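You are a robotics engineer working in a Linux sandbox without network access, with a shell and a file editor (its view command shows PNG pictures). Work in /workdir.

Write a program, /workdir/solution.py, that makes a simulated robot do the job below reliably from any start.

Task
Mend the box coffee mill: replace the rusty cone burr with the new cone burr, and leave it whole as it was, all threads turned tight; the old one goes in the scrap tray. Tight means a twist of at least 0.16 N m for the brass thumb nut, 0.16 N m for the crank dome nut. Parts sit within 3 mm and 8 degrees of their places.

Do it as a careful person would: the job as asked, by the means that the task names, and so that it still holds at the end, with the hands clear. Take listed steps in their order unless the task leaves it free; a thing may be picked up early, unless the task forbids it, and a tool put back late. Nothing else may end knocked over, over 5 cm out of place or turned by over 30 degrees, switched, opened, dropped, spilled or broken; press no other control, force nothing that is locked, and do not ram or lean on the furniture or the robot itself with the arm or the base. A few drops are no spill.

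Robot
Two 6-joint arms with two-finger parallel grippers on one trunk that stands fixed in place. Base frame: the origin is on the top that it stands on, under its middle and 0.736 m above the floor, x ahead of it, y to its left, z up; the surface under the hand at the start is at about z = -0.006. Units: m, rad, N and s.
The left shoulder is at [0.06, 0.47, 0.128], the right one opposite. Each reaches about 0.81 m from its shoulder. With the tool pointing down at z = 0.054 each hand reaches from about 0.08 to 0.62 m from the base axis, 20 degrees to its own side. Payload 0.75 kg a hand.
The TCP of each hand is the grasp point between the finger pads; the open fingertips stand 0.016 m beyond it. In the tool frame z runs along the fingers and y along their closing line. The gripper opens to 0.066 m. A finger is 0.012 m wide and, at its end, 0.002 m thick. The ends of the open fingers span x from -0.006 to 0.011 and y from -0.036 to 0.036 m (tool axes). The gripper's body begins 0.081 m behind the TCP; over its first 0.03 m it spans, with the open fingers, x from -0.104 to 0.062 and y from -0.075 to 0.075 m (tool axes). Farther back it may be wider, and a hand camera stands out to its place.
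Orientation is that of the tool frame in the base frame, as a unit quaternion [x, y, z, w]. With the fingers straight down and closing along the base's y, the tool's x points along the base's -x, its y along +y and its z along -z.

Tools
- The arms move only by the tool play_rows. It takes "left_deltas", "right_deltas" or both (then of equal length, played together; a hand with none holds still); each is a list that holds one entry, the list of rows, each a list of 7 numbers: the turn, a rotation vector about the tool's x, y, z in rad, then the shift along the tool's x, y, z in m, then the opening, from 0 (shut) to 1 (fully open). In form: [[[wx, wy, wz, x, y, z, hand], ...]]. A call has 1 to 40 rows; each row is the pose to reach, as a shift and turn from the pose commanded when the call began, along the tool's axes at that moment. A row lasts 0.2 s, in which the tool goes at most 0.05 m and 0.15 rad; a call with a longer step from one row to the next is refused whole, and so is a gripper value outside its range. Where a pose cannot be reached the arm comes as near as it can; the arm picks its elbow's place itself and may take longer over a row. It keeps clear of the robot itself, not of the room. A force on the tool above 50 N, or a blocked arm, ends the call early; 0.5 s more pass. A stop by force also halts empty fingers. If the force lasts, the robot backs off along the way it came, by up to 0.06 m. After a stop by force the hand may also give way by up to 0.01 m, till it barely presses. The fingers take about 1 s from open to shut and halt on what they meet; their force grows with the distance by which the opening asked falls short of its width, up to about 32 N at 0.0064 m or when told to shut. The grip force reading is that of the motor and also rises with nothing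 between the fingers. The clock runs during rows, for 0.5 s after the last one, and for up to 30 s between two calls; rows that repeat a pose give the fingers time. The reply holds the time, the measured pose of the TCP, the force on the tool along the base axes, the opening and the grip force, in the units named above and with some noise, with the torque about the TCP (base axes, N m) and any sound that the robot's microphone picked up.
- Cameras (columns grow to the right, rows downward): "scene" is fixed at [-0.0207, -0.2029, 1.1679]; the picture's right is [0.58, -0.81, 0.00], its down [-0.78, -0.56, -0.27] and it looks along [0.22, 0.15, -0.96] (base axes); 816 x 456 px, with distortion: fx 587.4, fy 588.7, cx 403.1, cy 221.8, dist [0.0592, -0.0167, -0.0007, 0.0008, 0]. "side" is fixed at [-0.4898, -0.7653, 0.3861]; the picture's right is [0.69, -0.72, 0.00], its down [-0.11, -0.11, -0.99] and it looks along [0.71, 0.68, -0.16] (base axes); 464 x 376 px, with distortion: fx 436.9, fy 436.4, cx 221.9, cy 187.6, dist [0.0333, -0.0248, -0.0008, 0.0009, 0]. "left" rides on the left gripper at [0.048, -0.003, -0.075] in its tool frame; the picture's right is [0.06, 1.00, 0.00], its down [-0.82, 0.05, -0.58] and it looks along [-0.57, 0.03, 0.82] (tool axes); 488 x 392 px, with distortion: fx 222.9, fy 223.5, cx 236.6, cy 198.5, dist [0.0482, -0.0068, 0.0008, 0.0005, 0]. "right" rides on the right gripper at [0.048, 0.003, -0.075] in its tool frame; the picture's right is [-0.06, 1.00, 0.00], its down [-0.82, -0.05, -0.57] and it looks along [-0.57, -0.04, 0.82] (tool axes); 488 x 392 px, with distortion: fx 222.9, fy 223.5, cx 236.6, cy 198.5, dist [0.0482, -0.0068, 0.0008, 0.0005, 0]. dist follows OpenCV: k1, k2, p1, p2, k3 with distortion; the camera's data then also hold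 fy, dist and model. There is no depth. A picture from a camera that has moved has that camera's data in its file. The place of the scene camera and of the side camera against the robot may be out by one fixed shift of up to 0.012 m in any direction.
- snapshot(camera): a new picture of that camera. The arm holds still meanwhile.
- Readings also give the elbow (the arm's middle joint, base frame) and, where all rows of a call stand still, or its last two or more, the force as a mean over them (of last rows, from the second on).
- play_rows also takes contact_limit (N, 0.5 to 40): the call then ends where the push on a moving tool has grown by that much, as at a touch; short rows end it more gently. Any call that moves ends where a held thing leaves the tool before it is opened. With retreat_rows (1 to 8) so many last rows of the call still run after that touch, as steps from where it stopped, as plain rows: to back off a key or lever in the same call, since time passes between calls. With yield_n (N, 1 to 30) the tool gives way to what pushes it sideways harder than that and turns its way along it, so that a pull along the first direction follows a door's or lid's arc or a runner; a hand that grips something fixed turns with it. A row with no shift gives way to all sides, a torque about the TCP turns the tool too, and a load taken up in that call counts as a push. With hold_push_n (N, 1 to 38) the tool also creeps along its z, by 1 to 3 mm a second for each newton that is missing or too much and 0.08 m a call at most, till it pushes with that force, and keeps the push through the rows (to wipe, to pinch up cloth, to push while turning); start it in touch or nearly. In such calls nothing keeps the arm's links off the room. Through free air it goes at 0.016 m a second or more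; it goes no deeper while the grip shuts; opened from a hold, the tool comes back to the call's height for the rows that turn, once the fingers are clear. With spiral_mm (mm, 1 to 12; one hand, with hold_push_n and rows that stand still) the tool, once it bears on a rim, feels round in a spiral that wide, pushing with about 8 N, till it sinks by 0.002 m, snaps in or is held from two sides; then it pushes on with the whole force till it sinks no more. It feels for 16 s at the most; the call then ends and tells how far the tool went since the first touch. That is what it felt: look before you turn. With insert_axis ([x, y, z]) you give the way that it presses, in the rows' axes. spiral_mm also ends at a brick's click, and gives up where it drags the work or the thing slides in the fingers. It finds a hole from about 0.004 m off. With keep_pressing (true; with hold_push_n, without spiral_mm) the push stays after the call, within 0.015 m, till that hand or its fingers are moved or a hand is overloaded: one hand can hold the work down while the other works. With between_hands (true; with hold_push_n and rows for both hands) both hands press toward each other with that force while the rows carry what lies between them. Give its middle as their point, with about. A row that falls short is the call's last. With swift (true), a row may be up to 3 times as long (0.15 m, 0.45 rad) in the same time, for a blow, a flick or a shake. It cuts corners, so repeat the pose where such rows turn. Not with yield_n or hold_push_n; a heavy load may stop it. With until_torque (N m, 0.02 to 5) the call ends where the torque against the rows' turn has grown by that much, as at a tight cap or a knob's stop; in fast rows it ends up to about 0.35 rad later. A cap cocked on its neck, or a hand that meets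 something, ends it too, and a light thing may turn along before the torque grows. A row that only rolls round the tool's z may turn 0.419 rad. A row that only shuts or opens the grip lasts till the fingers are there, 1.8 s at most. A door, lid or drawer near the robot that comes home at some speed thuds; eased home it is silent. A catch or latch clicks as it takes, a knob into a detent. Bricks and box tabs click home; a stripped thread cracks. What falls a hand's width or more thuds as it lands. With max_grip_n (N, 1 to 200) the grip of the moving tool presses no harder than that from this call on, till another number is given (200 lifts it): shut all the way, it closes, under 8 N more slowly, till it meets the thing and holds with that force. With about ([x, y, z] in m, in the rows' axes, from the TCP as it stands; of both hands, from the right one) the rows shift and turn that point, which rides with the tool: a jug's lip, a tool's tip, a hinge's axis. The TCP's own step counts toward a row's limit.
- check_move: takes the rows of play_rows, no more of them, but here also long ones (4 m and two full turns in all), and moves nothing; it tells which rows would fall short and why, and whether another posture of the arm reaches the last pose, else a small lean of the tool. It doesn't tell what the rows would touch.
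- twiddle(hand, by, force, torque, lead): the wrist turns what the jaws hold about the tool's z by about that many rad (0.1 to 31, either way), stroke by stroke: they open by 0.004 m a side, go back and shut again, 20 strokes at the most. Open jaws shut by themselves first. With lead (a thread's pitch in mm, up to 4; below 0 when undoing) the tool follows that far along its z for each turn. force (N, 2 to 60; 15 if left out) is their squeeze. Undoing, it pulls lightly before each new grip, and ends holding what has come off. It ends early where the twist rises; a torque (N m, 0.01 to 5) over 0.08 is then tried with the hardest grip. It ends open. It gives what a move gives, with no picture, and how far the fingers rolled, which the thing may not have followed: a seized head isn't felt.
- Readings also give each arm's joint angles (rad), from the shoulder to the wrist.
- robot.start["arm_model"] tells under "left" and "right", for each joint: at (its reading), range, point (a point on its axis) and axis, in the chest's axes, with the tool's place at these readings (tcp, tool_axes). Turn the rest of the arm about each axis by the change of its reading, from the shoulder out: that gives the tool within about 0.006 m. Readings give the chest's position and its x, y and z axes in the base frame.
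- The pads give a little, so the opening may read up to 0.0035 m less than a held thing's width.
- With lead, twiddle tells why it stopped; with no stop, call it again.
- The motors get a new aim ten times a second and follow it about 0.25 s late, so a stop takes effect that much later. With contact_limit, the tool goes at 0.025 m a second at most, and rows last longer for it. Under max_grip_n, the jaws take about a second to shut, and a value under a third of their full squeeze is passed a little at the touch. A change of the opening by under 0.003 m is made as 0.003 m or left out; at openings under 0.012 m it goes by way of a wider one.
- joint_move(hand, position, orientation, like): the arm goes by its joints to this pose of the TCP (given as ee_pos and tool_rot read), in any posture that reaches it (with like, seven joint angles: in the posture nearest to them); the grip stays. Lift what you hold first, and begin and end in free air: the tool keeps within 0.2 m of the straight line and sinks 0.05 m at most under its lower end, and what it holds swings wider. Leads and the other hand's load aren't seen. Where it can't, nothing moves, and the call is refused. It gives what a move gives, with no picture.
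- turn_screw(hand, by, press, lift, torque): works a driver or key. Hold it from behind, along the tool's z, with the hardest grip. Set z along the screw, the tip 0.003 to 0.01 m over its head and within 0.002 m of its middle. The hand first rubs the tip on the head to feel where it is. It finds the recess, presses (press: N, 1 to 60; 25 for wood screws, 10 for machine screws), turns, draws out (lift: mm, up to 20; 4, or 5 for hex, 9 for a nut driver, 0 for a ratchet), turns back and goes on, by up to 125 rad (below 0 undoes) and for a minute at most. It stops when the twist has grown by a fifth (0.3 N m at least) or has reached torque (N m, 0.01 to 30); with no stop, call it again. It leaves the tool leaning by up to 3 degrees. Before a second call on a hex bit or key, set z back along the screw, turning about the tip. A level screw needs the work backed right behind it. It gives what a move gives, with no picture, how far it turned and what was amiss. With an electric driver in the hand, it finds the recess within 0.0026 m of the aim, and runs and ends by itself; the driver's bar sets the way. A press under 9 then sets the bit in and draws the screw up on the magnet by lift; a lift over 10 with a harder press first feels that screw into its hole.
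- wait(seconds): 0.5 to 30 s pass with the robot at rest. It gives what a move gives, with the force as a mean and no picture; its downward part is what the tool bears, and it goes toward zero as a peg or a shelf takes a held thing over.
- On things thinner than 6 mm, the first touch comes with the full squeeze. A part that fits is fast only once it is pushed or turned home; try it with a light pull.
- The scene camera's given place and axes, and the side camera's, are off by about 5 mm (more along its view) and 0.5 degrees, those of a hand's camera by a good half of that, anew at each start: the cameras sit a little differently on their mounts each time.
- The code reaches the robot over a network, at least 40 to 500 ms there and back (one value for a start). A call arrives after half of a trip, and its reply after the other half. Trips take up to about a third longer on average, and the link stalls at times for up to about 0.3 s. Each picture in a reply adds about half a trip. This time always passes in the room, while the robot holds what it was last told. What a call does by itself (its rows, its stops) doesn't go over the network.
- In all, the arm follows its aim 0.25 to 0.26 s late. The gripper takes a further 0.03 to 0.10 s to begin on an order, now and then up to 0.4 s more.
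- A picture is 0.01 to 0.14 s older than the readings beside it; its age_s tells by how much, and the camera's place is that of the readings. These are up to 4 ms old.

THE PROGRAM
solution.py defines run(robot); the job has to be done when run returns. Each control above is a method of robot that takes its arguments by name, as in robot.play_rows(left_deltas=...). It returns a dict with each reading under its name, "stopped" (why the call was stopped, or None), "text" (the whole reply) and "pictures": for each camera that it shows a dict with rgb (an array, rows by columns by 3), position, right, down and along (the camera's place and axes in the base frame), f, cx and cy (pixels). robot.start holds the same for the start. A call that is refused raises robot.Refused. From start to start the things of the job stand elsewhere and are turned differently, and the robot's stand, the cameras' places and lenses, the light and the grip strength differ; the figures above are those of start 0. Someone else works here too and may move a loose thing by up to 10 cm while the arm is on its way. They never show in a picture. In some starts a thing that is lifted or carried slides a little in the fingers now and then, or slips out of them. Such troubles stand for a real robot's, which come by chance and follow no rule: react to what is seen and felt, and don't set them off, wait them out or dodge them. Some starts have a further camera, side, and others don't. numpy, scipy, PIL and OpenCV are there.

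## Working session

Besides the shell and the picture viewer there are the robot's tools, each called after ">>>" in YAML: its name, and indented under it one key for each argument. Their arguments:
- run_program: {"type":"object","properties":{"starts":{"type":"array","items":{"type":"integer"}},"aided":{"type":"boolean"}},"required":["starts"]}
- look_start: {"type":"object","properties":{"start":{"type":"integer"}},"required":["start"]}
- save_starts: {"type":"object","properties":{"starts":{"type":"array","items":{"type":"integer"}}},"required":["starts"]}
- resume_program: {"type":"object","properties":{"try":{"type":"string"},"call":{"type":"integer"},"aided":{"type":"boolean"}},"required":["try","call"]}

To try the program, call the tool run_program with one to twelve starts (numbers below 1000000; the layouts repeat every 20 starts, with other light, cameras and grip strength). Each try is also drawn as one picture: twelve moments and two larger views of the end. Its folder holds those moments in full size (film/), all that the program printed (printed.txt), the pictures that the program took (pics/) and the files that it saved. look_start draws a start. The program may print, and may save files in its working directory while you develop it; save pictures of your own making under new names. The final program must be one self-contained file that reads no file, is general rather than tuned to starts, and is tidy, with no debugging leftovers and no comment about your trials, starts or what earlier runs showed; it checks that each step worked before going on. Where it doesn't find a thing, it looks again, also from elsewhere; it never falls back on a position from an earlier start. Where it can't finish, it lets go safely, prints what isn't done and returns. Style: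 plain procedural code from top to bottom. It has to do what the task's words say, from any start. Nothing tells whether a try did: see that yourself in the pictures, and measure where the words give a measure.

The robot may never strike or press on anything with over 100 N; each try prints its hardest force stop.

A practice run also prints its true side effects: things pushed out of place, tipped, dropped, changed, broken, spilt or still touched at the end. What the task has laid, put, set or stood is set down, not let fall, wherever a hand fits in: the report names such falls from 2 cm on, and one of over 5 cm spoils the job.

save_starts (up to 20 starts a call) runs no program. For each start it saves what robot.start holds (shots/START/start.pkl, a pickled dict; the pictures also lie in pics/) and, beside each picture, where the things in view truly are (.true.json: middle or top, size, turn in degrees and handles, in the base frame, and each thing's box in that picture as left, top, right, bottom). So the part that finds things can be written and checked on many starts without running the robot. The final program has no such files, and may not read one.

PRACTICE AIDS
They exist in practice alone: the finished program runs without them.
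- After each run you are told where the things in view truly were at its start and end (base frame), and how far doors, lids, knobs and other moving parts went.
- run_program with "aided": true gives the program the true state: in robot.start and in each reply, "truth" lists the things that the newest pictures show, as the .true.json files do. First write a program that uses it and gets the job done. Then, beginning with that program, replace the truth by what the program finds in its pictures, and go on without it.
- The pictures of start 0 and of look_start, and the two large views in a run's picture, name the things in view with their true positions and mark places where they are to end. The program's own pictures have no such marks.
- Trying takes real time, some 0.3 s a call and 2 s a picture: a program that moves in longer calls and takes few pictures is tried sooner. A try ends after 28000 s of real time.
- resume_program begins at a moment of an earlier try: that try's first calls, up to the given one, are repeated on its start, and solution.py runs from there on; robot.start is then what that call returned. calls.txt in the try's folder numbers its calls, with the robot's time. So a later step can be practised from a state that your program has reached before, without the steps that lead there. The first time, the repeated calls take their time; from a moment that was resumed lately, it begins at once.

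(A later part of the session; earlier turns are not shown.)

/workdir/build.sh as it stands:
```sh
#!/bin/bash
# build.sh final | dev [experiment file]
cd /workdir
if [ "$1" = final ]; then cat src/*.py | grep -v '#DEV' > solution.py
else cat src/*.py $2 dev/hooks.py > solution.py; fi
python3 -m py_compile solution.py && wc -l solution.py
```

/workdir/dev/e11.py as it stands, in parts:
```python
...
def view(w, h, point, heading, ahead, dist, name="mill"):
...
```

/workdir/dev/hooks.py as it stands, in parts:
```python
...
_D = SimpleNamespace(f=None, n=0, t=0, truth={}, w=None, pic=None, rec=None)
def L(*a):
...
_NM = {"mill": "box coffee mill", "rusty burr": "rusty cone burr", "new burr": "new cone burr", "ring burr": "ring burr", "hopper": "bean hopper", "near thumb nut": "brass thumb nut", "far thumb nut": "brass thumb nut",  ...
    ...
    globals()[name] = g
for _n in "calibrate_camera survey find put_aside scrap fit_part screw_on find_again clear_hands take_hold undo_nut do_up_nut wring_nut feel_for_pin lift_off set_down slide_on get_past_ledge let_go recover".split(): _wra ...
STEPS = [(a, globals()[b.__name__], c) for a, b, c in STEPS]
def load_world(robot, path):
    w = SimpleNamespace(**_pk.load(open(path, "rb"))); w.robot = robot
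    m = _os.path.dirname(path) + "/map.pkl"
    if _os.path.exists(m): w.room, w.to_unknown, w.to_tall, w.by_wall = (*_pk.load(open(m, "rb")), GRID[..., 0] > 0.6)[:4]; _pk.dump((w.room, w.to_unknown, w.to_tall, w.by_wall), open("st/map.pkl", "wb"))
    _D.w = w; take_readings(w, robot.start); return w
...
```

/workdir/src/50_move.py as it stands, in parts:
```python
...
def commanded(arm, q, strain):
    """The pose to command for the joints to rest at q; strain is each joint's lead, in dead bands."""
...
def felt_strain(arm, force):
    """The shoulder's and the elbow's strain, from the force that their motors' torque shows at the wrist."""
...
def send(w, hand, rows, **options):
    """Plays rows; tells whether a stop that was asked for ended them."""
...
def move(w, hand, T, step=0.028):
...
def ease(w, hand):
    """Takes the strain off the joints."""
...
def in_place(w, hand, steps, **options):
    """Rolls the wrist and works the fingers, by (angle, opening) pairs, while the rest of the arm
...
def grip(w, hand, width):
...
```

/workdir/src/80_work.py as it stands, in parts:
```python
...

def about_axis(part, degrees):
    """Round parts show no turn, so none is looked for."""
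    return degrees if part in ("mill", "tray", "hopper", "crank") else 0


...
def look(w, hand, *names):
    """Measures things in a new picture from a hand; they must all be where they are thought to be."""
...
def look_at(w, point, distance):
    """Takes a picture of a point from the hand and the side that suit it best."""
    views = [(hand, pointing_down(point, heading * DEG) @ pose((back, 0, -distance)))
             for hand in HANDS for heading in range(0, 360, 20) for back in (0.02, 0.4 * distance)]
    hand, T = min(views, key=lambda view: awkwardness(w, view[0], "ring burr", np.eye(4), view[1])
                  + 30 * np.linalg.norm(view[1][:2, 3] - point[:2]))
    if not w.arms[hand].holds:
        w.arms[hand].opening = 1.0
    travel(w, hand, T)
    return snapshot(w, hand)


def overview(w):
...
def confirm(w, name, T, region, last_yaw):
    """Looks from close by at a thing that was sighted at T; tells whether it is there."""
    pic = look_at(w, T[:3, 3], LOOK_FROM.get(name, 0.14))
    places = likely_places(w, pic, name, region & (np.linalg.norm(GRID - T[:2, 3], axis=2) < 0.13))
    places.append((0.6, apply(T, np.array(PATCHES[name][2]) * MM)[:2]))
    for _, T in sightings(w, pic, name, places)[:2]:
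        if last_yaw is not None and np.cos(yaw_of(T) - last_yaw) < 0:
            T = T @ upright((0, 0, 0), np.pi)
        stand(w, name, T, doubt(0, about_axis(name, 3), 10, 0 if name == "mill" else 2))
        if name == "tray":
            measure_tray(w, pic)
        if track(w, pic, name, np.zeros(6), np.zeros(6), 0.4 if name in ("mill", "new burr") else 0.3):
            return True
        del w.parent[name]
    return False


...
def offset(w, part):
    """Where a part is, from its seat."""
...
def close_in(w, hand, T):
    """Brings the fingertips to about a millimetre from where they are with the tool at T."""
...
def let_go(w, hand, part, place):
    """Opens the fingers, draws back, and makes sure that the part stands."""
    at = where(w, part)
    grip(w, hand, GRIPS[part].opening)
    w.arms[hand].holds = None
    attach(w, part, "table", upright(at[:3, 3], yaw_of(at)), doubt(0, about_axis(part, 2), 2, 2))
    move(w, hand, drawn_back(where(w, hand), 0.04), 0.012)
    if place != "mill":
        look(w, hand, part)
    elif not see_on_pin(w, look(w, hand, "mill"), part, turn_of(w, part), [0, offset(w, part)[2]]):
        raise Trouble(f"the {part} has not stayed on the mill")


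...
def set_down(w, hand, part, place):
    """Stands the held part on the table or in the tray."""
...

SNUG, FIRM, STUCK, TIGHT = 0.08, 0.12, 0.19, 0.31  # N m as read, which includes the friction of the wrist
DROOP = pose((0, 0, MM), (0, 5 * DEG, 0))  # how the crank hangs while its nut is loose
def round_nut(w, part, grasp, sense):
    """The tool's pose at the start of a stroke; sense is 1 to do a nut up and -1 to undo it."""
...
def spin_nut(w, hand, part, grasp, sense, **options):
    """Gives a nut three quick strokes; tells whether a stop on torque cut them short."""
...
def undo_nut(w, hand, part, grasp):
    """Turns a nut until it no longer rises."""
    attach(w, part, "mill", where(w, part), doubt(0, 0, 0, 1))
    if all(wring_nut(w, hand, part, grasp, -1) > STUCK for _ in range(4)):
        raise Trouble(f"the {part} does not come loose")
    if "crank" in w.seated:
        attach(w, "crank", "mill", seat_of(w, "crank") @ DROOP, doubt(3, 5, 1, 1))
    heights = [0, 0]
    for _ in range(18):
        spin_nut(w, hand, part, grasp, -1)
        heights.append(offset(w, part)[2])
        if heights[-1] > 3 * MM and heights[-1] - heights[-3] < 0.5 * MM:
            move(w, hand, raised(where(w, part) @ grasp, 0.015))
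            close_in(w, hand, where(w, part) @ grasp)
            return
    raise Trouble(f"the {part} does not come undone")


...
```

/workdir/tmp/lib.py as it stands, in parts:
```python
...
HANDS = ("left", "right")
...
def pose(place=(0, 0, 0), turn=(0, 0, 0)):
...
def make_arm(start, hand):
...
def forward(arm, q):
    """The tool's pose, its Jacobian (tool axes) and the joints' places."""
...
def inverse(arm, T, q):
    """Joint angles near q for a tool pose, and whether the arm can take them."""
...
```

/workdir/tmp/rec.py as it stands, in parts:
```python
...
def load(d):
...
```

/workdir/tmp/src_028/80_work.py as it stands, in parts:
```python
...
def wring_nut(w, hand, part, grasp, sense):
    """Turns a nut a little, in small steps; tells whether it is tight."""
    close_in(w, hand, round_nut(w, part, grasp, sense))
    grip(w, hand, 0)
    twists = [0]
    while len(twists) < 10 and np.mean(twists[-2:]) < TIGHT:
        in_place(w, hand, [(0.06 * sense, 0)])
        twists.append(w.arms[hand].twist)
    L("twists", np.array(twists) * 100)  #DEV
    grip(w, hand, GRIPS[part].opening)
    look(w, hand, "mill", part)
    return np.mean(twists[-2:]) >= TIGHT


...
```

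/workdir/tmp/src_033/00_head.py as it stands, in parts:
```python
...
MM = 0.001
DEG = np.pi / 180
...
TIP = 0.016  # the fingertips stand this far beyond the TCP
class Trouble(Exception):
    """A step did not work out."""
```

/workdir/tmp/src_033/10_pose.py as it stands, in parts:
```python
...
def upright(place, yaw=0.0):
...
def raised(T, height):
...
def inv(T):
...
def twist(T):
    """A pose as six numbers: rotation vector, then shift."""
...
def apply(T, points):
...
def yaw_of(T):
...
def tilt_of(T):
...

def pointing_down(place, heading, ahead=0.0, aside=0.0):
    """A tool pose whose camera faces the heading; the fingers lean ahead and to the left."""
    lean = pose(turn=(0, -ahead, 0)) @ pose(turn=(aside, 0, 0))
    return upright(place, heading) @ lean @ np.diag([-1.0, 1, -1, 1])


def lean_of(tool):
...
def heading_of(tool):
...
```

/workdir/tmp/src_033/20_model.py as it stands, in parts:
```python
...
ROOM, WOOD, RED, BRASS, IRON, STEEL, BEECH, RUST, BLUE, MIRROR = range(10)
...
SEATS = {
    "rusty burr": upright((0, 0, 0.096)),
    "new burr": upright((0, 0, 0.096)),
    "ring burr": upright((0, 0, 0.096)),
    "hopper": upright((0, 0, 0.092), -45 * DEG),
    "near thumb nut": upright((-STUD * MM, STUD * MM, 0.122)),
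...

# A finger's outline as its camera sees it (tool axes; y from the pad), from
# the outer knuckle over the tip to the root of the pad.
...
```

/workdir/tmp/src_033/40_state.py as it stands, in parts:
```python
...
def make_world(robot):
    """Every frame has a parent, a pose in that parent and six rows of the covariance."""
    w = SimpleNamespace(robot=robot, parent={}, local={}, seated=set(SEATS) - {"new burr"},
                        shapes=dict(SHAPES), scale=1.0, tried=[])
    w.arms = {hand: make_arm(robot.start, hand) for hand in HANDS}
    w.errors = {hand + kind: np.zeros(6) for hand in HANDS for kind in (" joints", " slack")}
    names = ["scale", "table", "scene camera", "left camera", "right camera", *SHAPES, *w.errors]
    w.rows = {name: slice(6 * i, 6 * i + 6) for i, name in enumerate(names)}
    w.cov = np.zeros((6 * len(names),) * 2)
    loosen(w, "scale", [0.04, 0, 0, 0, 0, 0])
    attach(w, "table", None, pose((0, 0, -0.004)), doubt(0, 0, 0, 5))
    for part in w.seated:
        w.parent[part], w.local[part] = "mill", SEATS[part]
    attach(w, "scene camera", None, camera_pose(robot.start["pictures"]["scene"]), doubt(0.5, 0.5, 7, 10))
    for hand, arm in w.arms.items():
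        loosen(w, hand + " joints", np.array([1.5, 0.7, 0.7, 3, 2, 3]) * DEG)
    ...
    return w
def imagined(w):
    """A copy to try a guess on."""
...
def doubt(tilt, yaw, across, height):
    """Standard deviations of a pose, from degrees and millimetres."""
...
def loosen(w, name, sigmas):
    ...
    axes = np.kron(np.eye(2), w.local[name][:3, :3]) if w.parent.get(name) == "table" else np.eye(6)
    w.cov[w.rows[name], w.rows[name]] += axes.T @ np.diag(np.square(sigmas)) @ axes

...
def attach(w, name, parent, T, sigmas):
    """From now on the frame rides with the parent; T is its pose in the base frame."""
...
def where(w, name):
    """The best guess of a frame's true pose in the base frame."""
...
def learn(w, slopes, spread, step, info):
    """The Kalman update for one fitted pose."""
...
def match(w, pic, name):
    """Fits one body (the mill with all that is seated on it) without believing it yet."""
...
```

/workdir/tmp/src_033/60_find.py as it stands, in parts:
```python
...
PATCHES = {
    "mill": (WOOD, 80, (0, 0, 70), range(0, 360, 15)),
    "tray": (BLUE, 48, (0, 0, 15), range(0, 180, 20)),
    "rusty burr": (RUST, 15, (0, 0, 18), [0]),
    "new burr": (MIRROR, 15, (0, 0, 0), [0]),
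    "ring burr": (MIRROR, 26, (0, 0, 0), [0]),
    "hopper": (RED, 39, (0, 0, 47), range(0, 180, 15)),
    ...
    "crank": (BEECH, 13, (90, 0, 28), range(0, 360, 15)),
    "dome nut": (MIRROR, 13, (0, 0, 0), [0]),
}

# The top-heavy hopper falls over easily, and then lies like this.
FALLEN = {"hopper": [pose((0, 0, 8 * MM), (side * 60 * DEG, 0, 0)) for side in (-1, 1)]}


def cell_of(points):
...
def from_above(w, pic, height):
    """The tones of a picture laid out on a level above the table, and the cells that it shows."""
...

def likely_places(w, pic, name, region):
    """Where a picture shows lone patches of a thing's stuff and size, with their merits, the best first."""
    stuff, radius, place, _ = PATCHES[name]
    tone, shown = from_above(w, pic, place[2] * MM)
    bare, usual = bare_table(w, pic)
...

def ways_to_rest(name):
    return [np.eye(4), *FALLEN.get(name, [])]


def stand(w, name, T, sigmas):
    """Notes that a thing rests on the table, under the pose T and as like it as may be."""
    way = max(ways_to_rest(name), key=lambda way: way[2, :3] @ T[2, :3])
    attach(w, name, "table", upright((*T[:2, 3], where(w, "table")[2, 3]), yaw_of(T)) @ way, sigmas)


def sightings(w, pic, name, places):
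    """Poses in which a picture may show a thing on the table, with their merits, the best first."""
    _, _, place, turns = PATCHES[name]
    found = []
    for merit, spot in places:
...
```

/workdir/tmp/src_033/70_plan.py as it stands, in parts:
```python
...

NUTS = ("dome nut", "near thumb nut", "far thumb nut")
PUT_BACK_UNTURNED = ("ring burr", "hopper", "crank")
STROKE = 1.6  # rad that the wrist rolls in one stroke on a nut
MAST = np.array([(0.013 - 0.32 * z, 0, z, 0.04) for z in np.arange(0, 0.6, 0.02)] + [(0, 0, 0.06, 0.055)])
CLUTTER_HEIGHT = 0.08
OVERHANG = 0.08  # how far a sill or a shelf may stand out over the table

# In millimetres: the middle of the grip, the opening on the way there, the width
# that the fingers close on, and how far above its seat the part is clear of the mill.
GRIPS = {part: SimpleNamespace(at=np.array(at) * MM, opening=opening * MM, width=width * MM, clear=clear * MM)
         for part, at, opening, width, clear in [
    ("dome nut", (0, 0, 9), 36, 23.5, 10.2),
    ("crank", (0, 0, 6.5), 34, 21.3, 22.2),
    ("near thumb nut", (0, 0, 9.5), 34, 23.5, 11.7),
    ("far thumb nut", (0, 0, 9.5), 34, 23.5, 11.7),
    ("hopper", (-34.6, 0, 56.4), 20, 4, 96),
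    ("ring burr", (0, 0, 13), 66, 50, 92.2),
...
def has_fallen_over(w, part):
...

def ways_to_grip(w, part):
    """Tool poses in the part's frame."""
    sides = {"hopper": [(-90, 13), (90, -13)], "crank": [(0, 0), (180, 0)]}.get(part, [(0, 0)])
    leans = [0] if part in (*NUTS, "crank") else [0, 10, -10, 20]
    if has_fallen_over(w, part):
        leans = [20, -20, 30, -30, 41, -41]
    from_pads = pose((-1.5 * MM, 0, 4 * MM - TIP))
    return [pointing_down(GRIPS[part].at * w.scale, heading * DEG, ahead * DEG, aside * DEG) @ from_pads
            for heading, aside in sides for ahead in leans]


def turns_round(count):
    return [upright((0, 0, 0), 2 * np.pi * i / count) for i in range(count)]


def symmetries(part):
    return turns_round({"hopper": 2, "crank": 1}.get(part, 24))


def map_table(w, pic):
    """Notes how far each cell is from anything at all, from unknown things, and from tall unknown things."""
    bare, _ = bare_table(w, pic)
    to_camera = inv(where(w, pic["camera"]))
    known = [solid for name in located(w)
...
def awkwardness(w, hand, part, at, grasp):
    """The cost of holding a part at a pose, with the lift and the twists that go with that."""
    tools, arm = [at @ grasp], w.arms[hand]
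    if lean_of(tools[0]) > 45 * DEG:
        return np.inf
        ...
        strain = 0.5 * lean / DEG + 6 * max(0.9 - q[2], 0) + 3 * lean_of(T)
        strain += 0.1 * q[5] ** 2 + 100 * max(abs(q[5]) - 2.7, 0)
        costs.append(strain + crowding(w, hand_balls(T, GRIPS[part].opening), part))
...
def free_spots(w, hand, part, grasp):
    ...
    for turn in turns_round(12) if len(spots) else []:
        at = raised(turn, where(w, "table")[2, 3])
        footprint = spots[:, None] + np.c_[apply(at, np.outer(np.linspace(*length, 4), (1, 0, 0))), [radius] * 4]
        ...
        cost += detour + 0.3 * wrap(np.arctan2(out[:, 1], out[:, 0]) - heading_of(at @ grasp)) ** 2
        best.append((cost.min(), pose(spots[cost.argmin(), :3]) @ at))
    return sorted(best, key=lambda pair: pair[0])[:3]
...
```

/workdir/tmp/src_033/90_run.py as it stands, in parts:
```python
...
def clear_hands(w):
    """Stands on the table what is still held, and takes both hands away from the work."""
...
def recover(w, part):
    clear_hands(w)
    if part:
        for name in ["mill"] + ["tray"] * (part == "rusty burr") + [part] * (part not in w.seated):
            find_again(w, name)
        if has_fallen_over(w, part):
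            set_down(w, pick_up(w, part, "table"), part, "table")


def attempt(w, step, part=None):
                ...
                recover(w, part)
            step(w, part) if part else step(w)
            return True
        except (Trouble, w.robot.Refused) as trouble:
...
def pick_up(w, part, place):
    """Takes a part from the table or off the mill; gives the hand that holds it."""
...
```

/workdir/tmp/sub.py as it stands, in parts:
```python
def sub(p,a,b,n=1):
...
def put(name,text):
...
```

```bash
cd /workdir; python3 tmp/yaw.py 031; python3 tmp/yaw.py 028 | cut -c1-600; tmp/sum.sh 031 | grep '^ |'; tmp/sum.sh 028 | grep '^ |'; cat tmp/yaw.py; sed -n '/^def wring_nut/,/^def undo/p;/^def do_up_nut/,/^$/p' runs/031_start9/solution.py 2>/dev/null; ls runs/031_start9
```

```text
_start10 311 lift_-hopper  +7d 3mm; 313 lift_-hopper  +6d 2mm; 317 lift_-hopper  +5d 1mm; 579 feel_-far  -2d 6mm
_start16 187 undo_-near  +2d 1mm; 307 undo_-far  +2d 3mm
_start19 965 RE-dome w-15,-11,-13,-16,-34,-33,-21 +2d 2mm
1_start4 613 feel_-far  -1d 5mm; 738 feel_-dome  +3d 4mm; 793 do_up-dome w18,27 -2d 1mm
1_start8 688 feel_-far  -2d 2mm; 876 RE-dome w-21,-11,-26,-37,-40,-39,-30 +5d 1mm
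1_start9 539 do_up-near spin T0.0 -2d 6mm; 573 do_up-near spin!15 T-0.1 -2d 1mm; 768 RE-dome w25,24 -2d 1mm; 783 RE-dome w-10,-36,-14,-33,-12,-12,-28 +17d 1mm
8_start0 
8_start1 692 take_-new  -3d 1mm; 696 take_-new  -4d 7mm; 848 feel_-near  -2d 4mm; 1084 do_up-dome spin T-0.02 -15d 4mm; 1087 do_up-dome spin T0.05 +32d 3mm; 1093 do_up-dome spin!3 T-0.34 -5d 10mm
8_start2 
8_start3 
8_start5 576 do_up-near spin T-0.02 -1d 4mm; 832 do_up-dome spin!24 T-0.12 -2d 1mm
8_start7 387 take_-new  -4d 2mm; 464 take_-new  -3d 1mm; 593 do_up-near spin!4 T-0.24 -2d 0mm; 749 do_up-dome spin T0.0 -21d 15mm; 761 do_up-dome spin!16 T-0.04 +151d 16mm; 789 undo_-dome  +6d 1mm
 | new: | hopper: | near:s..........! 2 [12 18 22 22] | far:s.........! -2 [15 15 8 13 22 20 19] 5 [6 11 4 7 13 8 17] 1 [12 17 17 21 23] | crank:s | dome:sss..........! 1 [23 22] | RE 0 [23 20 29] -7 [-15 -12 -9 0 3 4 2] | RE 2 [28 25] -5 [-13 -15 -13 -13 -17 -8 -14] | RE -3 [19 24 24] 0 [-10 -8 -8 -7 -11 -9 -11]
 | new: | new: | hopper: | near:s...........! 4 [10 9 4 12 11 14 12] 5 [18 18 19 19 24 21] | far:s..........! 5 [5 5 6 11 10 12 13] 3 [10 10 12 16 19 13 17] 5 [12 9 3 12 17 13 16] 2 [19 22 21 25] | crank:s | dome:s...........! -2 [24 25] | RE 2 [8 8 28 36] -3 [-20 -27 -24 -17 -3 -6 0] | RE 1 [19 22 23] -4 [-8 -12 -16 -12 -25 -27 -23] | RE 0 [23 25] -4 [-6 -4 -4 -10 -7 -6 -10]
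 | new: | new: | hopper: | near:s...........! 2 [17 21 23] | far:s..........! 3 [2 -2 8 8 5 11 10] 0 [13 11 13 17 16 14 17] 3 [14 5 8 15 15 19 18] 1 [19 20 21 25] | crank:ss | dome:s..........! 1 [37 27] | RE 3 [28 41] -1 [-14 -9 -12 -14 -32 -32 -20] | RE 7 [28 26] 1 [-24 -20 -16 -15 -15 -13 -18] | RE 3 [15 13 9 11 22 26] -1 [-19 -11 -12 -14 -14 -12 -13]
 | new: | hopper: | near:s.........! 2 [11 21 19 22 26] | far:s........! 0 [4 5 10 7 9 14 15] 1 [11 13 17 12 13 14 15] 0 [18 22 20 23] | crank:s | dome:s........! 0 [18 26] | RE 4 [28 37] -4 [-32 -23 -13 -10 -4 -3 -0] | RE 2 [28 28] -4 [-17 -13 -12 -17 -15 -15 -12] | RE 0 [14 18 17 22 23] -1 [-12 -14 -10 -10 -12 -11 -7]
 | new: | hopper: | near:s..........! 0 [6 12 17 19 16 22 25] | far:s..........! -1 [15 10 19 19 20 23 22] | crank:s | dome:s..........! 1 [31 40] | RE 3 [17 34] 1 [-22 -12 -27 -38 -41 -40 -30] | RE -2 [28 39] 0 [-25 -21 -21 -18 -16 -13 -14] | RE 1 [18 15 20 23 23] -3 [-12 -10 -14 -6 -9 -4 -4]
 | new: | hopper: | near:s.........! 6 [11 9 10 12 18 23 25] | far:s........! -3 [10 15 17 13 20 21 18] 3 [16 15 15 15 16 19 18] 0 [28 26] | crank:s | dome:s........! -4 [30 36] | RE -1 [25 25] 5 [-15 -41 -18 -38 -17 -16 -33] | RE 2 [26 33] 0 [-26 -24 -24 -19 -18 -20 -18] | RE 3 [14 16 18 17 24 23] -2 [-13 -10 -14 -16 -9 -8 -12]
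 | near:s...........! [27 26] | far:s!..........! [11 10 16 14 12 15 18 7 11]! [11 14 15 16 16 21 18 18 21]! [21 20 19 21 23 23 21 26 24] | crank:s | dome:s.........!...! [48 54]
 | near:s........! [15 17 19 24 27] | far:s......! [3 5 6 5 3 3 5 9 8]! [1 4 3 4 2 9 7 4 5]! [5 6 7 6 10 10 10 8 8]! [14 15 16 21 19 20 17 19 22]! [20 22 27] | crank:s | dome:s.......! [16 21 30]
 | near:s.........! [31 33] | far:s........! [12 14 18 16 16 20 20 19 23]! [19 23 20 27 28] | crank:s | dome:s.........! | dome:s.!!......! [25 29]
import sys,glob,re
for d in sorted(glob.glob(f'/workdir/runs/{sys.argv[1]}_*')):
    last=None; ev=''; fn=''; out=[]
    for l in open(d+'/log.txt'):
        m=re.search(r'>> (undo_nut|do_up_nut|lift_off|get_past_ledge|feel_for_pin|take_hold) \w+ (\w+)',l)
        if m: fn=m[1][:5]+'-'+m[2]
        if 'RECHECK' in l: fn='RE-'+l.split()[3]
        if 'twists' in l:
            v=[float(x) for x in re.findall(r'-?\d+\.?\d*',l.split('twists')[1])]; ev='w'+','.join(f'{x+v[0]:.0f}' for x in v[2:])
        if 'until_torque' in l: ev='spin'+('!'+re.search(r'row (\d+)',l)[1] if 'stopped' in l else '')+' T'+re.search(r'Tz (\S+)',l)[1]
        m=re.search(r'see . mill OK.*\[([^\]]*)\] yaw (\S+)',l)
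        if m:
            y=float(m[2]); p=[float(x) for x in m[1].split()]
            if last and fn and (abs(y-last[0])>1.5 or abs(p[0]-last[1][0])+abs(p[1]-last[1][1])>6): out.append(f"{l.split()[0][1:]} {fn} {ev} {y-last[0]:+.0f}d {((p[0]-last[1][0])**2+(p[1]-last[1][1])**2)**.5:.0f}mm")
            last=y,p; ev=''
    print(d[-8:],'; '.join(out))
def wring_nut(w, hand, part, grasp, sense):
    """Turns a nut a little, in small steps; gives the twist that it took beyond the wrist's own friction."""
    close_in(w, hand, round_nut(w, part, grasp, sense))
    in_place(w, hand, [(0.06 * sense, GRIPS[part].opening)] * 4)
    friction, twists = w.arms[hand].twist, [0]
    grip(w, hand, 0)
    while len(twists) < 8 and np.mean(twists[-2:]) < TIGHT:
        in_place(w, hand, [(0.06 * sense, 0)] * 4)
        twists.append(w.arms[hand].twist - friction)
    L("twists", round(friction * 100), np.array(twists) * 100)  #DEV
    grip(w, hand, GRIPS[part].opening)
    look(w, hand, "mill", part)
    return np.mean(twists[-2:])


def undo_nut(w, hand, part, grasp):
def do_up_nut(w, hand, part):
    """Runs the nut that the hand has set on its thread down, and tightens it."""
    grasp = ways_to_grip(w, part)[0]
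    on_thread = raised(upright(seat_of(w, part)[:3, 3], heading_of(where(w, hand))), offset(w, part)[2])
    grip(w, hand, GRIPS[part].opening)
    w.arms[hand].holds = None
    attach(w, part, "mill", on_thread, doubt(0, 0, 0, 2))
    look(w, hand, "mill", part)
    felt = 0
    for _ in range(30):
        stiff = felt > SNUG or spin_nut(w, hand, part, grasp, 1, until_torque=SNUG)
        felt = wring_nut(w, hand, part, grasp, 1) if stiff and offset(w, part)[2] < 2.5 * MM else 0
        if felt >= TIGHT:
            return
    raise Trouble(f"the {part} does not do up")

calls.txt
film
film.png
log.txt
ov
pics
printed.txt
rec.pkl
solution.py
st
```

```bash
cd /workdir/tmp; cat ../src/*.py > lib.py; cat off.py | head -40; cat > comp.py <<'E'
import pickle,sys
from lib import *
np.set_printoptions(suppress=True,precision=4,linewidth=160)
for run in sys.argv[1:]:
    f=open(f'/workdir/runs/{run}/rec.pkl','rb'); start=pickle.load(f)
    if 'arm_model' not in start: start={**pickle.load(open('/workdir/runs/033_start46/rec.pkl','rb')),**start}
    arms={h:make_arm(start,h) for h in HANDS}; last=start; X=[]
    def st(rep,h):
        a=arms[h]; T=pose(rep[h+'_ee_pos'],Rotation.from_quat(rep[h+'_tool_rot']).as_rotvec())
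        q=inverse(a,T,np.array(rep[h+'_joint angles'])[a.used])[0]; T,J,_=forward(a,q)
        return q,J,-J.T@np.r_[T[:3,:3].T@rep[h+'_ft_torque'],T[:3,:3].T@rep[h+'_ft_force']]
    while True:
        try: k,a,rep=pickle.load(f)
        except EOFError: break
        if k!='play_rows': continue
        h='left' if 'left_deltas' in a else 'right'; r=np.array(a[h+'_deltas'][0][-1][:6])
        if len(a)==1 and not rep['stopped'] and 0.002<np.linalg.norm(r[3:])<0.04 and np.abs(r[:3]).max()<0.12:
            q0,J,t0=st(last,h); q1,_,t1=st(rep,h)
            X.append(np.r_[np.linalg.solve(J,r)-(q1-q0),t1-t0, np.abs(q1-q0)])
        last=rep
    X=np.array(X)
    for lo,hi in((0,0.012),(0.012,0.025),(0.025,1)):
        out=[]
        for j in range(5):
            m=(abs(X[:,j])>lo)&(abs(X[:,j])<hi); out.append(f"{(X[m,j]**2).sum()/((X[m,j]*X[m,6+j]).sum()+1e-12):.4f}({m.sum()})")
        print(run,lo,*out)
E
OMP_NUM_THREADS=1 python3 comp.py 034_start46 033_start40 033_start47 033_start51
```

```text
import pickle,time,rec,lib
from lib import *
np.set_printoptions(suppress=True,precision=1,linewidth=200)
lib.L=print; lib.fmt=fmt=lambda T:f"{T[:3,3]*1000} yaw {yaw_of(T)/DEG:.0f} tilt {tilt_of(T)/DEG:.0f}"
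lib._tracked=lambda w,pic,name,fits,j,ok: print('  track',name,[round(f.share,2) for f in fits],j,ok,fmt(where(w,name)))
_R={}
def state(run,n):
    d='/workdir/runs/'+run
    if d not in _R: _R[d]=rec.load(d)
    w=SimpleNamespace(**pickle.load(open(f'{d}/st/{n:04d}.pkl','rb'))); c,p=rec.pic(_R[d],n)
    return w,prepare(w,c,p),{t['name']:t for t in _R[d][n][2].get('truth') or []}
034_start46 0 0.0676(212) 0.0168(91) 0.0039(124) 0.0578(211) 0.0640(189)
034_start46 0.012 0.0000(0) 0.0219(51) 0.0042(47) 0.0622(1) -0.0131(21)
034_start46 0.025 0.0000(0) 0.0054(70) 0.0072(41) 0.0000(0) 0.0095(2)
033_start40 0 0.0548(195) 0.0132(140) 0.0054(164) 0.0747(194) -0.0199(188)
033_start40 0.012 0.0000(0) 0.0223(41) 0.0045(24) -0.0734(1) -0.0095(7)
033_start40 0.025 0.0000(0) 0.0073(14) 0.0054(7) 0.0000(0) 0.0000(0)
033_start47 0 0.0390(258) 0.0225(128) 0.0055(182) 0.0756(258) -0.0122(218)
033_start47 0.012 0.0000(0) 0.0720(91) 0.0183(51) 0.0000(0) 0.0199(33)
033_start47 0.025 0.0000(0) 0.0245(39) 0.0136(25) 0.0000(0) -0.0059(7)
033_start51 0 0.0309(256) 0.6189(141) 0.0054(192) 0.0744(254) -0.0104(230)
033_start51 0.012 0.0000(0) 0.0555(81) 0.0046(49) 0.0961(2) -0.0060(25)
033_start51 0.025 0.0000(0) 0.0214(34) 0.0098(15) 0.0000(0) -0.0104(1)
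```

```bash
cd /workdir/tmp; cat > ed.py <<'E'
from sub import *
import re
# round parts
p='/workdir/src/80_work.py'
put('about_axis','')
for p in ('/workdir/src/80_work.py','/workdir/src/90_run.py'):
    s=open(p).read(); s=re.sub(r'about_axis\((?:name|part), ([0-9.]+)\)',r'\1',s); open(p,'w').write(s)
sub('40_','''    w.cov[w.rows[name], w.rows[name]] +=''','''    axes[:, 2] *= name not in ROUND
    w.cov[w.rows[name], w.rows[name]] +=''')
sub('70_','''NUTS = ("dome nut", "near thumb nut", "far thumb nut")
''','')
sub('20_','''# A finger's outline as''','''NUTS = ("dome nut", "near thumb nut", "far thumb nut")
ROUND = (*NUTS, "rusty burr", "new burr", "ring burr")  # their turn does not show, so none is looked for

# How a part may lie after a fall: its tilt about x in degrees, and the height of its frame.
TUMBLED = {
    "rusty burr": [(100, 16), (180, 31)],
    "new burr": [(100, 16), (180, 31)],
    "ring burr": [(90, 26), (180, 22)],
    "hopper": [(60, 8)],
    "near thumb nut": [(90, 12.3), (180, 14)],
    "far thumb nut": [(90, 12.3), (180, 14)],
    "crank": [(90, 11), (-90, 11)],
    "dome nut": [(90, 12.3)],
}

# A finger's outline as''')
sub('10_','''def pointing_down(''','''def tipped(T, tilt):
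    """The pose with another tilt toward the same side."""
    side = np.arctan2(T[1, 2], T[0, 2])
    return pose(T[:3, 3], (tilt - tilt_of(T)) * np.array([-np.sin(side), np.cos(side), 0])) @ pose(-T[:3, 3]) @ T


def pointing_down(''')
# wring
put('press','''
def press(w, hand):
    """Leads the shoulder and the elbow so that the hand presses straight down with a few newtons, and stays so."""
    arm = w.arms[hand]
    aim = commanded(arm, arm.q, arm.strain)
    arm.strain = np.r_[0, felt_strain(arm, (0, 0, 4.5)), 0, 0, 0]
    send(w, hand, [[*twist(inv(aim) @ commanded(arm, arm.q, arm.strain)), arm.opening]])
''')
sub('80_','SNUG, FIRM, STUCK, TIGHT = 0.08, 0.12, 0.19, 0.31','SNUG, FIRM, TIGHT = 0.08, 0.15, 0.22')
put('wring_nut','''
def is_tight(twists):
    """Single readings are noisy, so it takes several that are well over the mark."""
    return np.maximum(np.array(twists) - TIGHT, 0).sum() > 0.28


def wring_nut(w, hand, part, grasp, sense, earlier=()):
    """Turns a nut in small steps, pressing down so that the mill stays put, until it is
    tight or the fingers begin to slide off; gives the twists that it has taken so far."""
    close_in(w, hand, round_nut(w, part, grasp, sense))
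    grip(w, hand, 0)
    press(w, hand)
    start, twists = where(w, hand), list(earlier)
    for _ in range(8):
        in_place(w, hand, [(sense * (0.07 if part == "dome nut" else 0.13), 0)] * 4)
        twists.append(w.arms[hand].twist)
        if is_tight(twists) or np.hypot(*(where(w, hand) - start)[:2, 3]) > 4 * MM:
            break
    L("twists", 0, np.array([0] + twists[len(earlier):]) * 100)  #DEV
    ease(w, hand)
    grip(w, hand, GRIPS[part].opening)
    look(w, hand, "mill", part)
    return twists
''')
sub('80_','all(wring_nut(w, hand, part, grasp, -1) > STUCK for','all(np.mean(wring_nut(w, hand, part, grasp, -1)[-3:]) < -FIRM for')
sub('80_','''    felt = 0
    for _ in range(30):
        stiff = felt > FIRM or spin_nut(w, hand, part, grasp, 1, until_torque=SNUG)
        felt = wring_nut(w, hand, part, grasp, 1) if stiff and offset(w, part)[2] < 2.5 * MM else 0
        if felt >= TIGHT:
''','''    twists = [0]
    for _ in range(30):
        stiff = max(twists[-3:]) > FIRM or spin_nut(w, hand, part, grasp, 1, until_torque=SNUG)
        twists = wring_nut(w, hand, part, grasp, 1, twists) if stiff and offset(w, part)[2] < 2.5 * MM else [0]
        if is_tight(twists):
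''')
# rests
sub('60_','''
# The top-heavy hopper falls over easily, and then lies like this.
FALLEN = {"hopper": [pose((0, 0, 8 * MM), (side * 60 * DEG, 0, 0)) for side in (-1, 1)]}
''','')
sub('60_','"new burr": (MIRROR, 15, (0, 0, 0)','"new burr": (MIRROR, 15, (0, 0, 14)')
sub('60_','"ring burr": (MIRROR, 26, (0, 0, 0)','"ring burr": (MIRROR, 26, (0, 0, 11)')
sub('60_','"dome nut": (MIRROR, 13, (0, 0, 0)','"dome nut": (MIRROR, 13, (0, 0, 9)')
sub('60_','def likely_places(w, pic, name, region):','def likely_places(w, pic, name, region, level=0.0):')
sub('60_','from_above(w, pic, place[2] * MM)','from_above(w, pic, level + place[2] * MM * (stuff != MIRROR))')
put('ways_to_rest','''
def ways_to_rest(name):
    return [(tilt * DEG, height * MM) for tilt, height in [(0, 0), *TUMBLED.get(name, [])]]


def nearest_rest(name, T):
    return min(ways_to_rest(name), key=lambda rest: abs(rest[0] - tilt_of(T)))


def level_under(w, name, T):
    """How far above the table a thing rests: a part may have fallen on the mill's top."""
    over_mill = name in SEATS and np.abs((inv(where(w, "mill")) @ T)[:2, 3]).max() < 0.075 * w.scale
    return 0.092 * w.scale * over_mill
''')
put('stand','''
def stand(w, name, T, sigmas):
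    """Notes that a thing rests under the pose T, and as like it as may be."""
    tilt, height = nearest_rest(name, T)
    height = where(w, "table")[2, 3] + level_under(w, name, T) + height * w.scale
    attach(w, name, "table", raised(tipped(T, tilt), height - T[2, 3]), sigmas)
''')
put('sightings','''
def sighting(w, pic, name, spot, tilt):
    """The share of its outline that a thing shows, and its pose, if it rests near a spot with this tilt."""
    _, _, place, turns = PATCHES[name]
    fits = []
    for turn in range(0, 360, 15) if abs(np.sin(tilt)) > 0.1 else turns:
        guess = imagined(w)
        T = upright((*spot, 0), turn * DEG) @ pose(turn=(tilt, 0, 0)) @ pose(-np.array(place) * MM)
        stand(guess, name, T, doubt(0, 6, 3 if name in ROUND else 6, 0))
        seen = match(guess, pic, name)
        learn(guess, *seen.update)
        fits.append((seen.share, where(guess, name)))
    return max(fits, key=lambda pair: pair[0])


def sightings(w, pic, name, places):
    """Poses in which a picture may show a thing, with their merits, the best first."""
    found = []
    for merit, spot in places:
        for tilt, _ in ways_to_rest(name):
            share, T = sighting(w, pic, name, spot, tilt)
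            found.append((merit * share * (0.9 if tilt else 1), T))
    return sorted(found, key=lambda pair: -pair[0])
''')
sub('80_','attach(w, part, "table", upright(at[:3, 3], yaw_of(at)), doubt','attach(w, part, "table", tipped(at, nearest_rest(part, at)[0]), doubt')
# grips
put('ways_to_grip','''
def ways_to_grip(w, part):
    """Tool poses in the part's frame. What has fallen over is taken aslant, to be turned up on the way."""
    at, tilt = GRIPS[part].at, tilt_of(where(w, part)) / DEG
    sides = {"hopper": [(-90, 13), (90, -13)], "crank": [(0, 0), (180, 0)]}.get(part, [(0, 0)])
    leans = [0] if part in (*NUTS, "crank") else [0, 10, -10, 20]
    if has_fallen_over(w, part):
        leans = [tilt - 20, tilt - 30, tilt - 40, 20 - tilt, 30 - tilt, 40 - tilt, 50 - tilt]
        if part == "crank":
            at, sides = KNOB, [(-90, 0), (90, 0)]
        elif part in NUTS:
            at = at - (0, 0, 2 * MM)
    from_pads = pose((-1.5 * MM, 0, 4 * MM - TIP))
    return [pointing_down(at * w.scale, heading * DEG, ahead * DEG, aside * DEG) @ from_pads
            for heading, aside in sides for ahead in leans]


def stance(w, part, grasp):
    """The pose, as upright as the grasp allows, in which to put a part down on the table."""
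    tilt, height = next(rest for rest in ways_to_rest(part) if lean_of(grasp) - rest[0] < 56 * DEG)
    lean = min(lean_of(grasp) - tilt, 40 * DEG)
    return pose((0, 0, where(w, "table")[2, 3] + height * w.scale), twist(tipped(grasp, np.pi - lean) @ inv(grasp))[:3])
''')
sub('70_','''STROKE = 1.6''','''KNOB = np.array([90, 0, 27]) * MM  # of the crank
STROKE = 1.6''')
sub('70_','lean_of(tools[0]) > 45 * DEG','lean_of(tools[0]) > 52 * DEG')
sub('70_','''        strain += 0.1 * q[5] ** 2 + 100 * max(abs(q[5]) - 2.7, 0)''','''        strain += 0.1 * q[5] ** 2 + 100 * max(abs(q[5]) - 2.7, 0) + 3 * max(lean_of(T) / DEG - 41, 0)''')
sub('70_','''at = raised(turn, where(w, "table")[2, 3])''','''at = turn @ stance(w, part, grasp)''')
sub('70_','''best.append((cost.min(), pose''','''best.append((cost.min() + tilt_of(at) / DEG, pose''')
sub('90_','''        if has_fallen_over(w, part):
            set_down(w, pick_up(w, part, "table"), part, "table")
''','''

def set_upright(w, part):
    """Stands a part on the table that has fallen over, or onto the mill; a quarter turn at a time."""
    for _ in range(5):
        if w.parent[part] == "mill" or where(w, part)[2, 3] < 0.05 and not has_fallen_over(w, part):
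            return
        set_down(w, pick_up(w, part, "table"), part, "table")
    raise Trouble(f"the {part} does not stand up")
''')
sub('90_','''            step(w, part) if part else step(w)
''','''            if part:
                set_upright(w, part)
                step(w, part)
            else:
                step(w)
''')
sub('80_','''    """Takes a picture of a point from the hand and the side that suit it best."""
''','''    """Takes a picture of a point from a hand and a side that suit it, and rather not from one that was used before."""
    def cost(view):
        used = sum(np.exp(-np.linalg.norm((view[1] - old)[:3, 3] + 0.05 * (view[1] - old)[:3, 0]) / 0.06) for old in w.views)
        return awkwardness(w, view[0], "ring burr", np.eye(4), view[1]) + 30 * np.linalg.norm(view[1][:2, 3] - point[:2]) + 4 * used

''')
sub('80_','''key=lambda view: awkwardness(w, view[0], "ring burr", np.eye(4), view[1])
                  + 30 * np.linalg.norm(view[1][:2, 3] - point[:2]))
''','''key=cost)
    w.views = w.views[-5:] + [T]
''')
sub('40_','tried=[])','tried=[], views=[])')
sub('/workdir/dev/hooks.py','w.robot = robot\n','w.robot = robot; w.views = getattr(w, "views", [])\n')
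sub('/workdir/dev/hooks.py',' let_go recover"',' let_go recover confirm"')
E
python3 ed.py; cd ..; grep -n ">> \(scrap\|fit_part\|screw_on\)" runs/033_start40/log.txt | cut -c1-70; grep -n "see l.*OK" runs/033_start40/log.txt | grep -v " mill \| rel " | awk '{k=$5$6; a[k]=$0} END{for(k in a) print a[k]}' | cut -c1-120; ls runs/033_start40/st | awk '$1>"0360" && $1<"0400"' | tr '\n' ' '; ls runs/033_start40/ov | grep _s | tr '\n' ' '
```

```text
461:[354 798s] >> scrap rusty burr
504:[387 847s] >> fit_part new burr
577:[433 901s] >> fit_part ring burr
613:[458 942s] >> fit_part hopper
684:[502 997s] >> screw_on near thumb nut
770:[565 1179s] >> screw_on far thumb nut
871:[640 1372s] >> fit_part crank
920:[675 1445s] >> screw_on dome nut
590:[445 923s] see l ring burr OK  0.31 chi 0.8  [402.2 339.2  -3.2] yaw -60.3 lean [-0.2  0.6]  | est-true [-1.8 -0.7  
518:[400 867s] see l new burr OK  0.56 chi 0.6  [ 144.4 -114.7   -3.5] yaw 0.0 lean [-0.2 -0.6]  | est-true [ 0.3 -1.9  
626:[470 962s] see l hopper OK  0.56 chi 0.4  [ 65.9 241.9  -5. ] yaw -179.8 lean [0.  0.2]  | est-true [-1.1 -3.   1. ]
697:[514 1016s] see l near thumb nut OK  0.68 chi 0.9  [370.6 129.3  -3.1] yaw 30.1 lean [0.4 0.7]  | est-true [-0.4 -1.
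884:[652 1393s] see l crank OK  0.55 chi 0.5  [354.9 534.   -1.7] yaw -59.3 lean [0.3 0.2]  | est-true [-2.4 -0.3  3.9] 
933:[687 1466s] see l dome nut OK  0.46 chi 2.1  [370.9 230.9  -4.3] yaw 0.3 lean [-0.2  0.1]  | est-true [-2.2  0.9  1.
503:[387 847s] see l rusty burr OK  0.56 chi 0.9  [223.4 369.4   0.9] yaw 89.3 lean [0. 0.]  | est-true [-3.6 -1.6  2.3]
495:[380 838s] see l tray OK  0.43 chi 4.5  [222.5 370.1  -1.7] yaw 105.5 lean [0. 0.]  | est-true [-6.5 -1.9  4.5] tyaw
0360.pkl 0363.pkl 0367.pkl 0369.pkl 0371.pkl 0373.pkl 0375.pkl 0377.pkl 0379.pkl 0380.pkl 0387.pkl 0389.pkl 0391.pkl 0393.pkl 0397.pkl 0003_s.jpg 0006_s.jpg 0024_s.jpg 0028_s.jpg 0032_s.jpg 0033_s.jpg 0114_s.jpg 0142_s.jpg 0210_s.jpg 0292_s.jpg 0323_s.jpg 0356_s.jpg 0389_s.jpg 0435_s.jpg 0460_s.jpg 0504_s.jpg 0567_s.jpg 0642_s.jpg 0677_s.jpg 0749_s.jpg 
```

```bash
cd /workdir; cat > dev/tumble.py <<'E'
def tumble(w, part, tilt, sign=1):
    g = globals(); keep = g["ways_to_grip"]
    at, heading = (KNOB, 90 * sign) if part == "crank" else (GRIPS[part].at, 0)
    g["ways_to_grip"] = lambda w, part: [pointing_down(at * w.scale, heading * DEG, -36 * DEG) @ pose((-1.5 * MM, 0, 4 * MM - TIP))]
    spot = apply(where(w, part), at)
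    try: hand = pick_up(w, part, "table")
    finally: g["ways_to_grip"] = keep
    out = spot[:2] - w.arms[hand].points[0, :2]; bearing = np.arctan2(out[1], out[0])
    T = pointing_down((*spot[:2], 0.03 if tilt < 110 else 0.095), bearing, (tilt - 36) * DEG) @ pose((0, 0, -0.012))
    move(w, hand, raised(where(w, hand), 0.12)); move(w, hand, raised(T, 0.06)); move(w, hand, T, 0.01)
    at = where(w, part); w.arms[hand].holds = None; grip(w, hand, 0.066)
    attach(w, part, "table", at, np.zeros(6))
    move(w, hand, raised(T @ pose((0, 0, -0.03)), 0.12))
    move(w, hand, pointing_down(where(w, hand)[:3, 3], bearing))
E
cat dev/tumble.py > dev/e19.py; cat >> dev/e19.py <<'E'
def run(robot):
    w = load_world(robot, "/workdir/runs/033_start40/st/0387.pkl")
    for part, tilt in [("near thumb nut", 140), ("far thumb nut", 92), ("dome nut", 140), ("ring burr", 140), ("new burr", 95), ("crank", 90)]:
        try: tumble(w, part, tilt)
        except Trouble as t: L("TROUBLE", t); clear_hands(w)
        overview(w)
        t = min(_D.truth[_NM[part]], key=lambda t: np.linalg.norm(t["centre"][:2] - where(w, part)[:2, 3]))
        L("TUMBLED", part, t)
        w.parent.pop(part)
        for d in (0.14, 0.14, 0.14, 0.08, 0.08): look_at(w, np.array([*t["centre"][:2], 0]), d); L("VIEW", part, d)
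E
./build.sh dev dev/e19.py
```

```text
1871 solution.py
```

>>> resume_program:
  try: "033_start40"
  call: 387
  aided: true

```text
start 40: the program ran to its end; ended at 968 s after 54 calls; force stops 0; side effects: cm nut1 is still touched; picture: runs/035_start40/film.png
truly, at the start (base frame, m): new cone burr middle [0.144, -0.113, 0.011], turned 177.0 degrees; ring burr middle [0.165, 0.066, 0.107], turned -86.0 degrees; bean hopper middle [0.165, 0.066, 0.127], turned -41.0 degrees; mill crank middle [0.117, 0.063, 0.19], turned -176.0 degrees; brass thumb nut middle [0.105, 0.118, 0.132], turned 177.0 degrees; brass thumb nut middle [0.225, 0.014, 0.132], turned 116.0 degrees; crank dome nut middle [0.165, 0.066, 0.192], turned -86.0 degrees; rusty cone burr middle [0.165, 0.066, 0.112], turned -86.0 degrees; scrap top [0.229, 0.372, -0.002], turned -74.0 degrees; scrap tray middle [0.229, 0.372, 0.008], turned -74.0 degrees; coffee mill leaflet middle [0.426, -0.227, 0.127], turned -87.0 degrees; box coffee mill middle [0.165, 0.066, 0.094], turned -86.0 degrees; box mill drawer middle [0.15, 0.065, 0.025], slid to 0.0 (shut 0.0, open 0.079); burr card middle [0.174, -0.214, -0.004], turned -86.0 degrees
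truly, at the end (base frame, m): new cone burr middle [0.144, -0.113, 0.011], turned 177.0 degrees; ring burr middle [0.403, 0.341, 0.006], turned -150.0 degrees; bean hopper middle [0.068, 0.245, 0.029], turned 180.0 degrees; mill crank middle [0.382, 0.493, 0.015], turned -60.0 degrees; brass thumb nut middle [0.289, 0.213, 0.002], turned -87.0 degrees; brass thumb nut middle [0.019, -0.167, 0.095], turned 27.0 degrees; crank dome nut middle [0.373, 0.23, 0.004], turned -174.0 degrees; rusty cone burr middle [0.227, 0.371, 0.015], turned -1.0 degrees; scrap top [0.229, 0.372, -0.002], turned -74.0 degrees; burr card middle [0.174, -0.214, -0.004], turned -86.0 degrees; box mill drawer middle [0.153, 0.06, 0.025], slid to 0.0 (shut 0.0, open 0.079); box coffee mill middle [0.168, 0.061, 0.094], turned -85.0 degrees; scrap tray middle [0.229, 0.372, 0.008], turned -74.0 degrees; water flask middle [-0.084, 0.189, 0.033], turned -95.0 degrees; coffee mill leaflet middle [0.426, -0.227, 0.127], turned -87.0 degrees
truly, parts that move: box mill drawer slides from 0 (shut) to 79 (open) mm: 0 at the start, 0 to 0 on the way, 0 at the end
CRASH <run_path>.Trouble: the right arm cannot get there
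```

```bash
cd /workdir; grep -E "TROUBLE|TUMBLED|VIEW|plan|Error|File" runs/035_start40/log.txt | cut -c1-210
```

```text
[2 850s] plan near thumb nut table left cost 18.4 other 40.5 heading 60 lean 36 (array([0.6, 0.5, 1.7, 0.7, 1. , 1.2]), np.float64(0.0))
[14 869s] TROUBLE the left arm cannot get there
[26 891s] TUMBLED near thumb nut {'name': 'brass thumb nut', 'centre': [0.289, 0.213, 0.002], 'size': [0.026, 0.025, 0.015], 'yaw': -87.0, 'tilt': 0, 'foot_top_z': [-0.006, 0.009]}
[28 897s] VIEW near thumb nut 0.14
[30 905s] VIEW near thumb nut 0.14
[33 918s] VIEW near thumb nut 0.14
[35 926s] VIEW near thumb nut 0.08
[37 935s] VIEW near thumb nut 0.08
[39 942s] plan far thumb nut table right cost 13.7 other 21.8 heading -150 lean 36 (array([ 2.1,  0.1,  2.4, -0.9,  0.9, -0.9]), np.float64(0.0))
[53 967s] TROUBLE the right arm cannot get there
  File "solution.py", line 1781, in run
  File "solution.py", line 1773, in tumble
  File "solution.py", line 820, in move
  File "solution.py", line 783, in play
  File "solution.py", line 762, in send
  File "solution.py", line 1866, in run
  File "solution.py", line 1782, in run
    except Trouble as t: L("TROUBLE", t); clear_hands(w)
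  File "solution.py", line 1848, in g
  File "solution.py", line 1621, in clear_hands
  File "solution.py", line 1848, in g
  File "solution.py", line 1435, in set_down
  File "solution.py", line 845, in travel
  File "solution.py", line 783, in play
  File "solution.py", line 762, in send
```

```bash
cd /workdir; python3 -c "
import pickle; s=pickle.load(open('runs/033_start46/rec.pkl','rb')); print(s['arm_model']['left']['range'])"; cat > dev/tumble.py <<'E'
def tumble(w, part, tilt, sign=1):
    g = globals(); keep = g["ways_to_grip"]
    at, heading = (KNOB, 90 * sign) if part == "crank" else (GRIPS[part].at * (0.8 if "thumb" in part else 1), 0)
    pads = pose((-1.5 * MM, 0, 4 * MM - TIP))
    g["ways_to_grip"] = lambda w, part: [pointing_down(at * w.scale, heading * DEG, -38 * DEG) @ pads]
    try: hand = pick_up(w, part, "table")
    finally: g["ways_to_grip"] = keep
    spot = apply(where(w, part), at * w.scale); z0 = where(w, part)[2, 3]
    bearing = heading_of(where(w, hand))
    P = lambda h, lean: pointing_down((*spot[:2], z0 + h), bearing, lean * DEG) @ pads
    h = TUMBLED[part][0][1] * MM * w.scale
    move(w, hand, P(0.05, -38)); move(w, hand, P(0.05, 52)); move(w, hand, P(h + 0.001, 52), 0.01)
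    w.arms[hand].holds = None; grip(w, hand, GRIPS[part].opening)
    if tilt > 110:
        move(w, hand, P(h + 0.004, 10)); move(w, hand, P(h + 0.004, -38)); close_in(w, hand, P(h, -38)); grip(w, hand, 0)
        move(w, hand, P(0.05, -38)); move(w, hand, P(0.05, 45)); move(w, hand, P(0.014, 45), 0.01); grip(w, hand, GRIPS[part].opening)
    attach(w, part, "table", pose(spot), np.zeros(6))
    move(w, hand, raised(where(w, hand) @ pose((0, 0, -0.03)), 0.06))
E
cat dev/tumble.py > dev/e19.py; cat >> dev/e19.py <<'E'
def run(robot):
    w = load_world(robot, "/workdir/runs/033_start40/st/0387.pkl")
    for part, tilt in [("near thumb nut", 140), ("far thumb nut", 92), ("dome nut", 140), ("ring burr", 140), ("new burr", 95), ("crank", 90)]:
        try: tumble(w, part, tilt)
        except Trouble as t: L("TROUBLE", t); clear_hands(w)
        overview(w)
        t = min(_D.truth[_NM[part]], key=lambda t: np.linalg.norm(t["centre"][:2] - where(w, part)[:2, 3]))
        L("TUMBLED", part, t)
        for d in (0.14, 0.14, 0.14, 0.08, 0.08): look_at(w, np.array([*t["centre"][:2], 0]), d); L("VIEW", part, d)
E
./build.sh dev dev/e19.py
```

```text
[[-3.05433, 3.05433], [-1.81514, 1.22173], [0.0, 0.0], [0.03491, 3.10669], [-3.05433, 3.05433], [-1.8326, 2.19911], [-3.05433, 3.05433]]
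1874 solution.py
```

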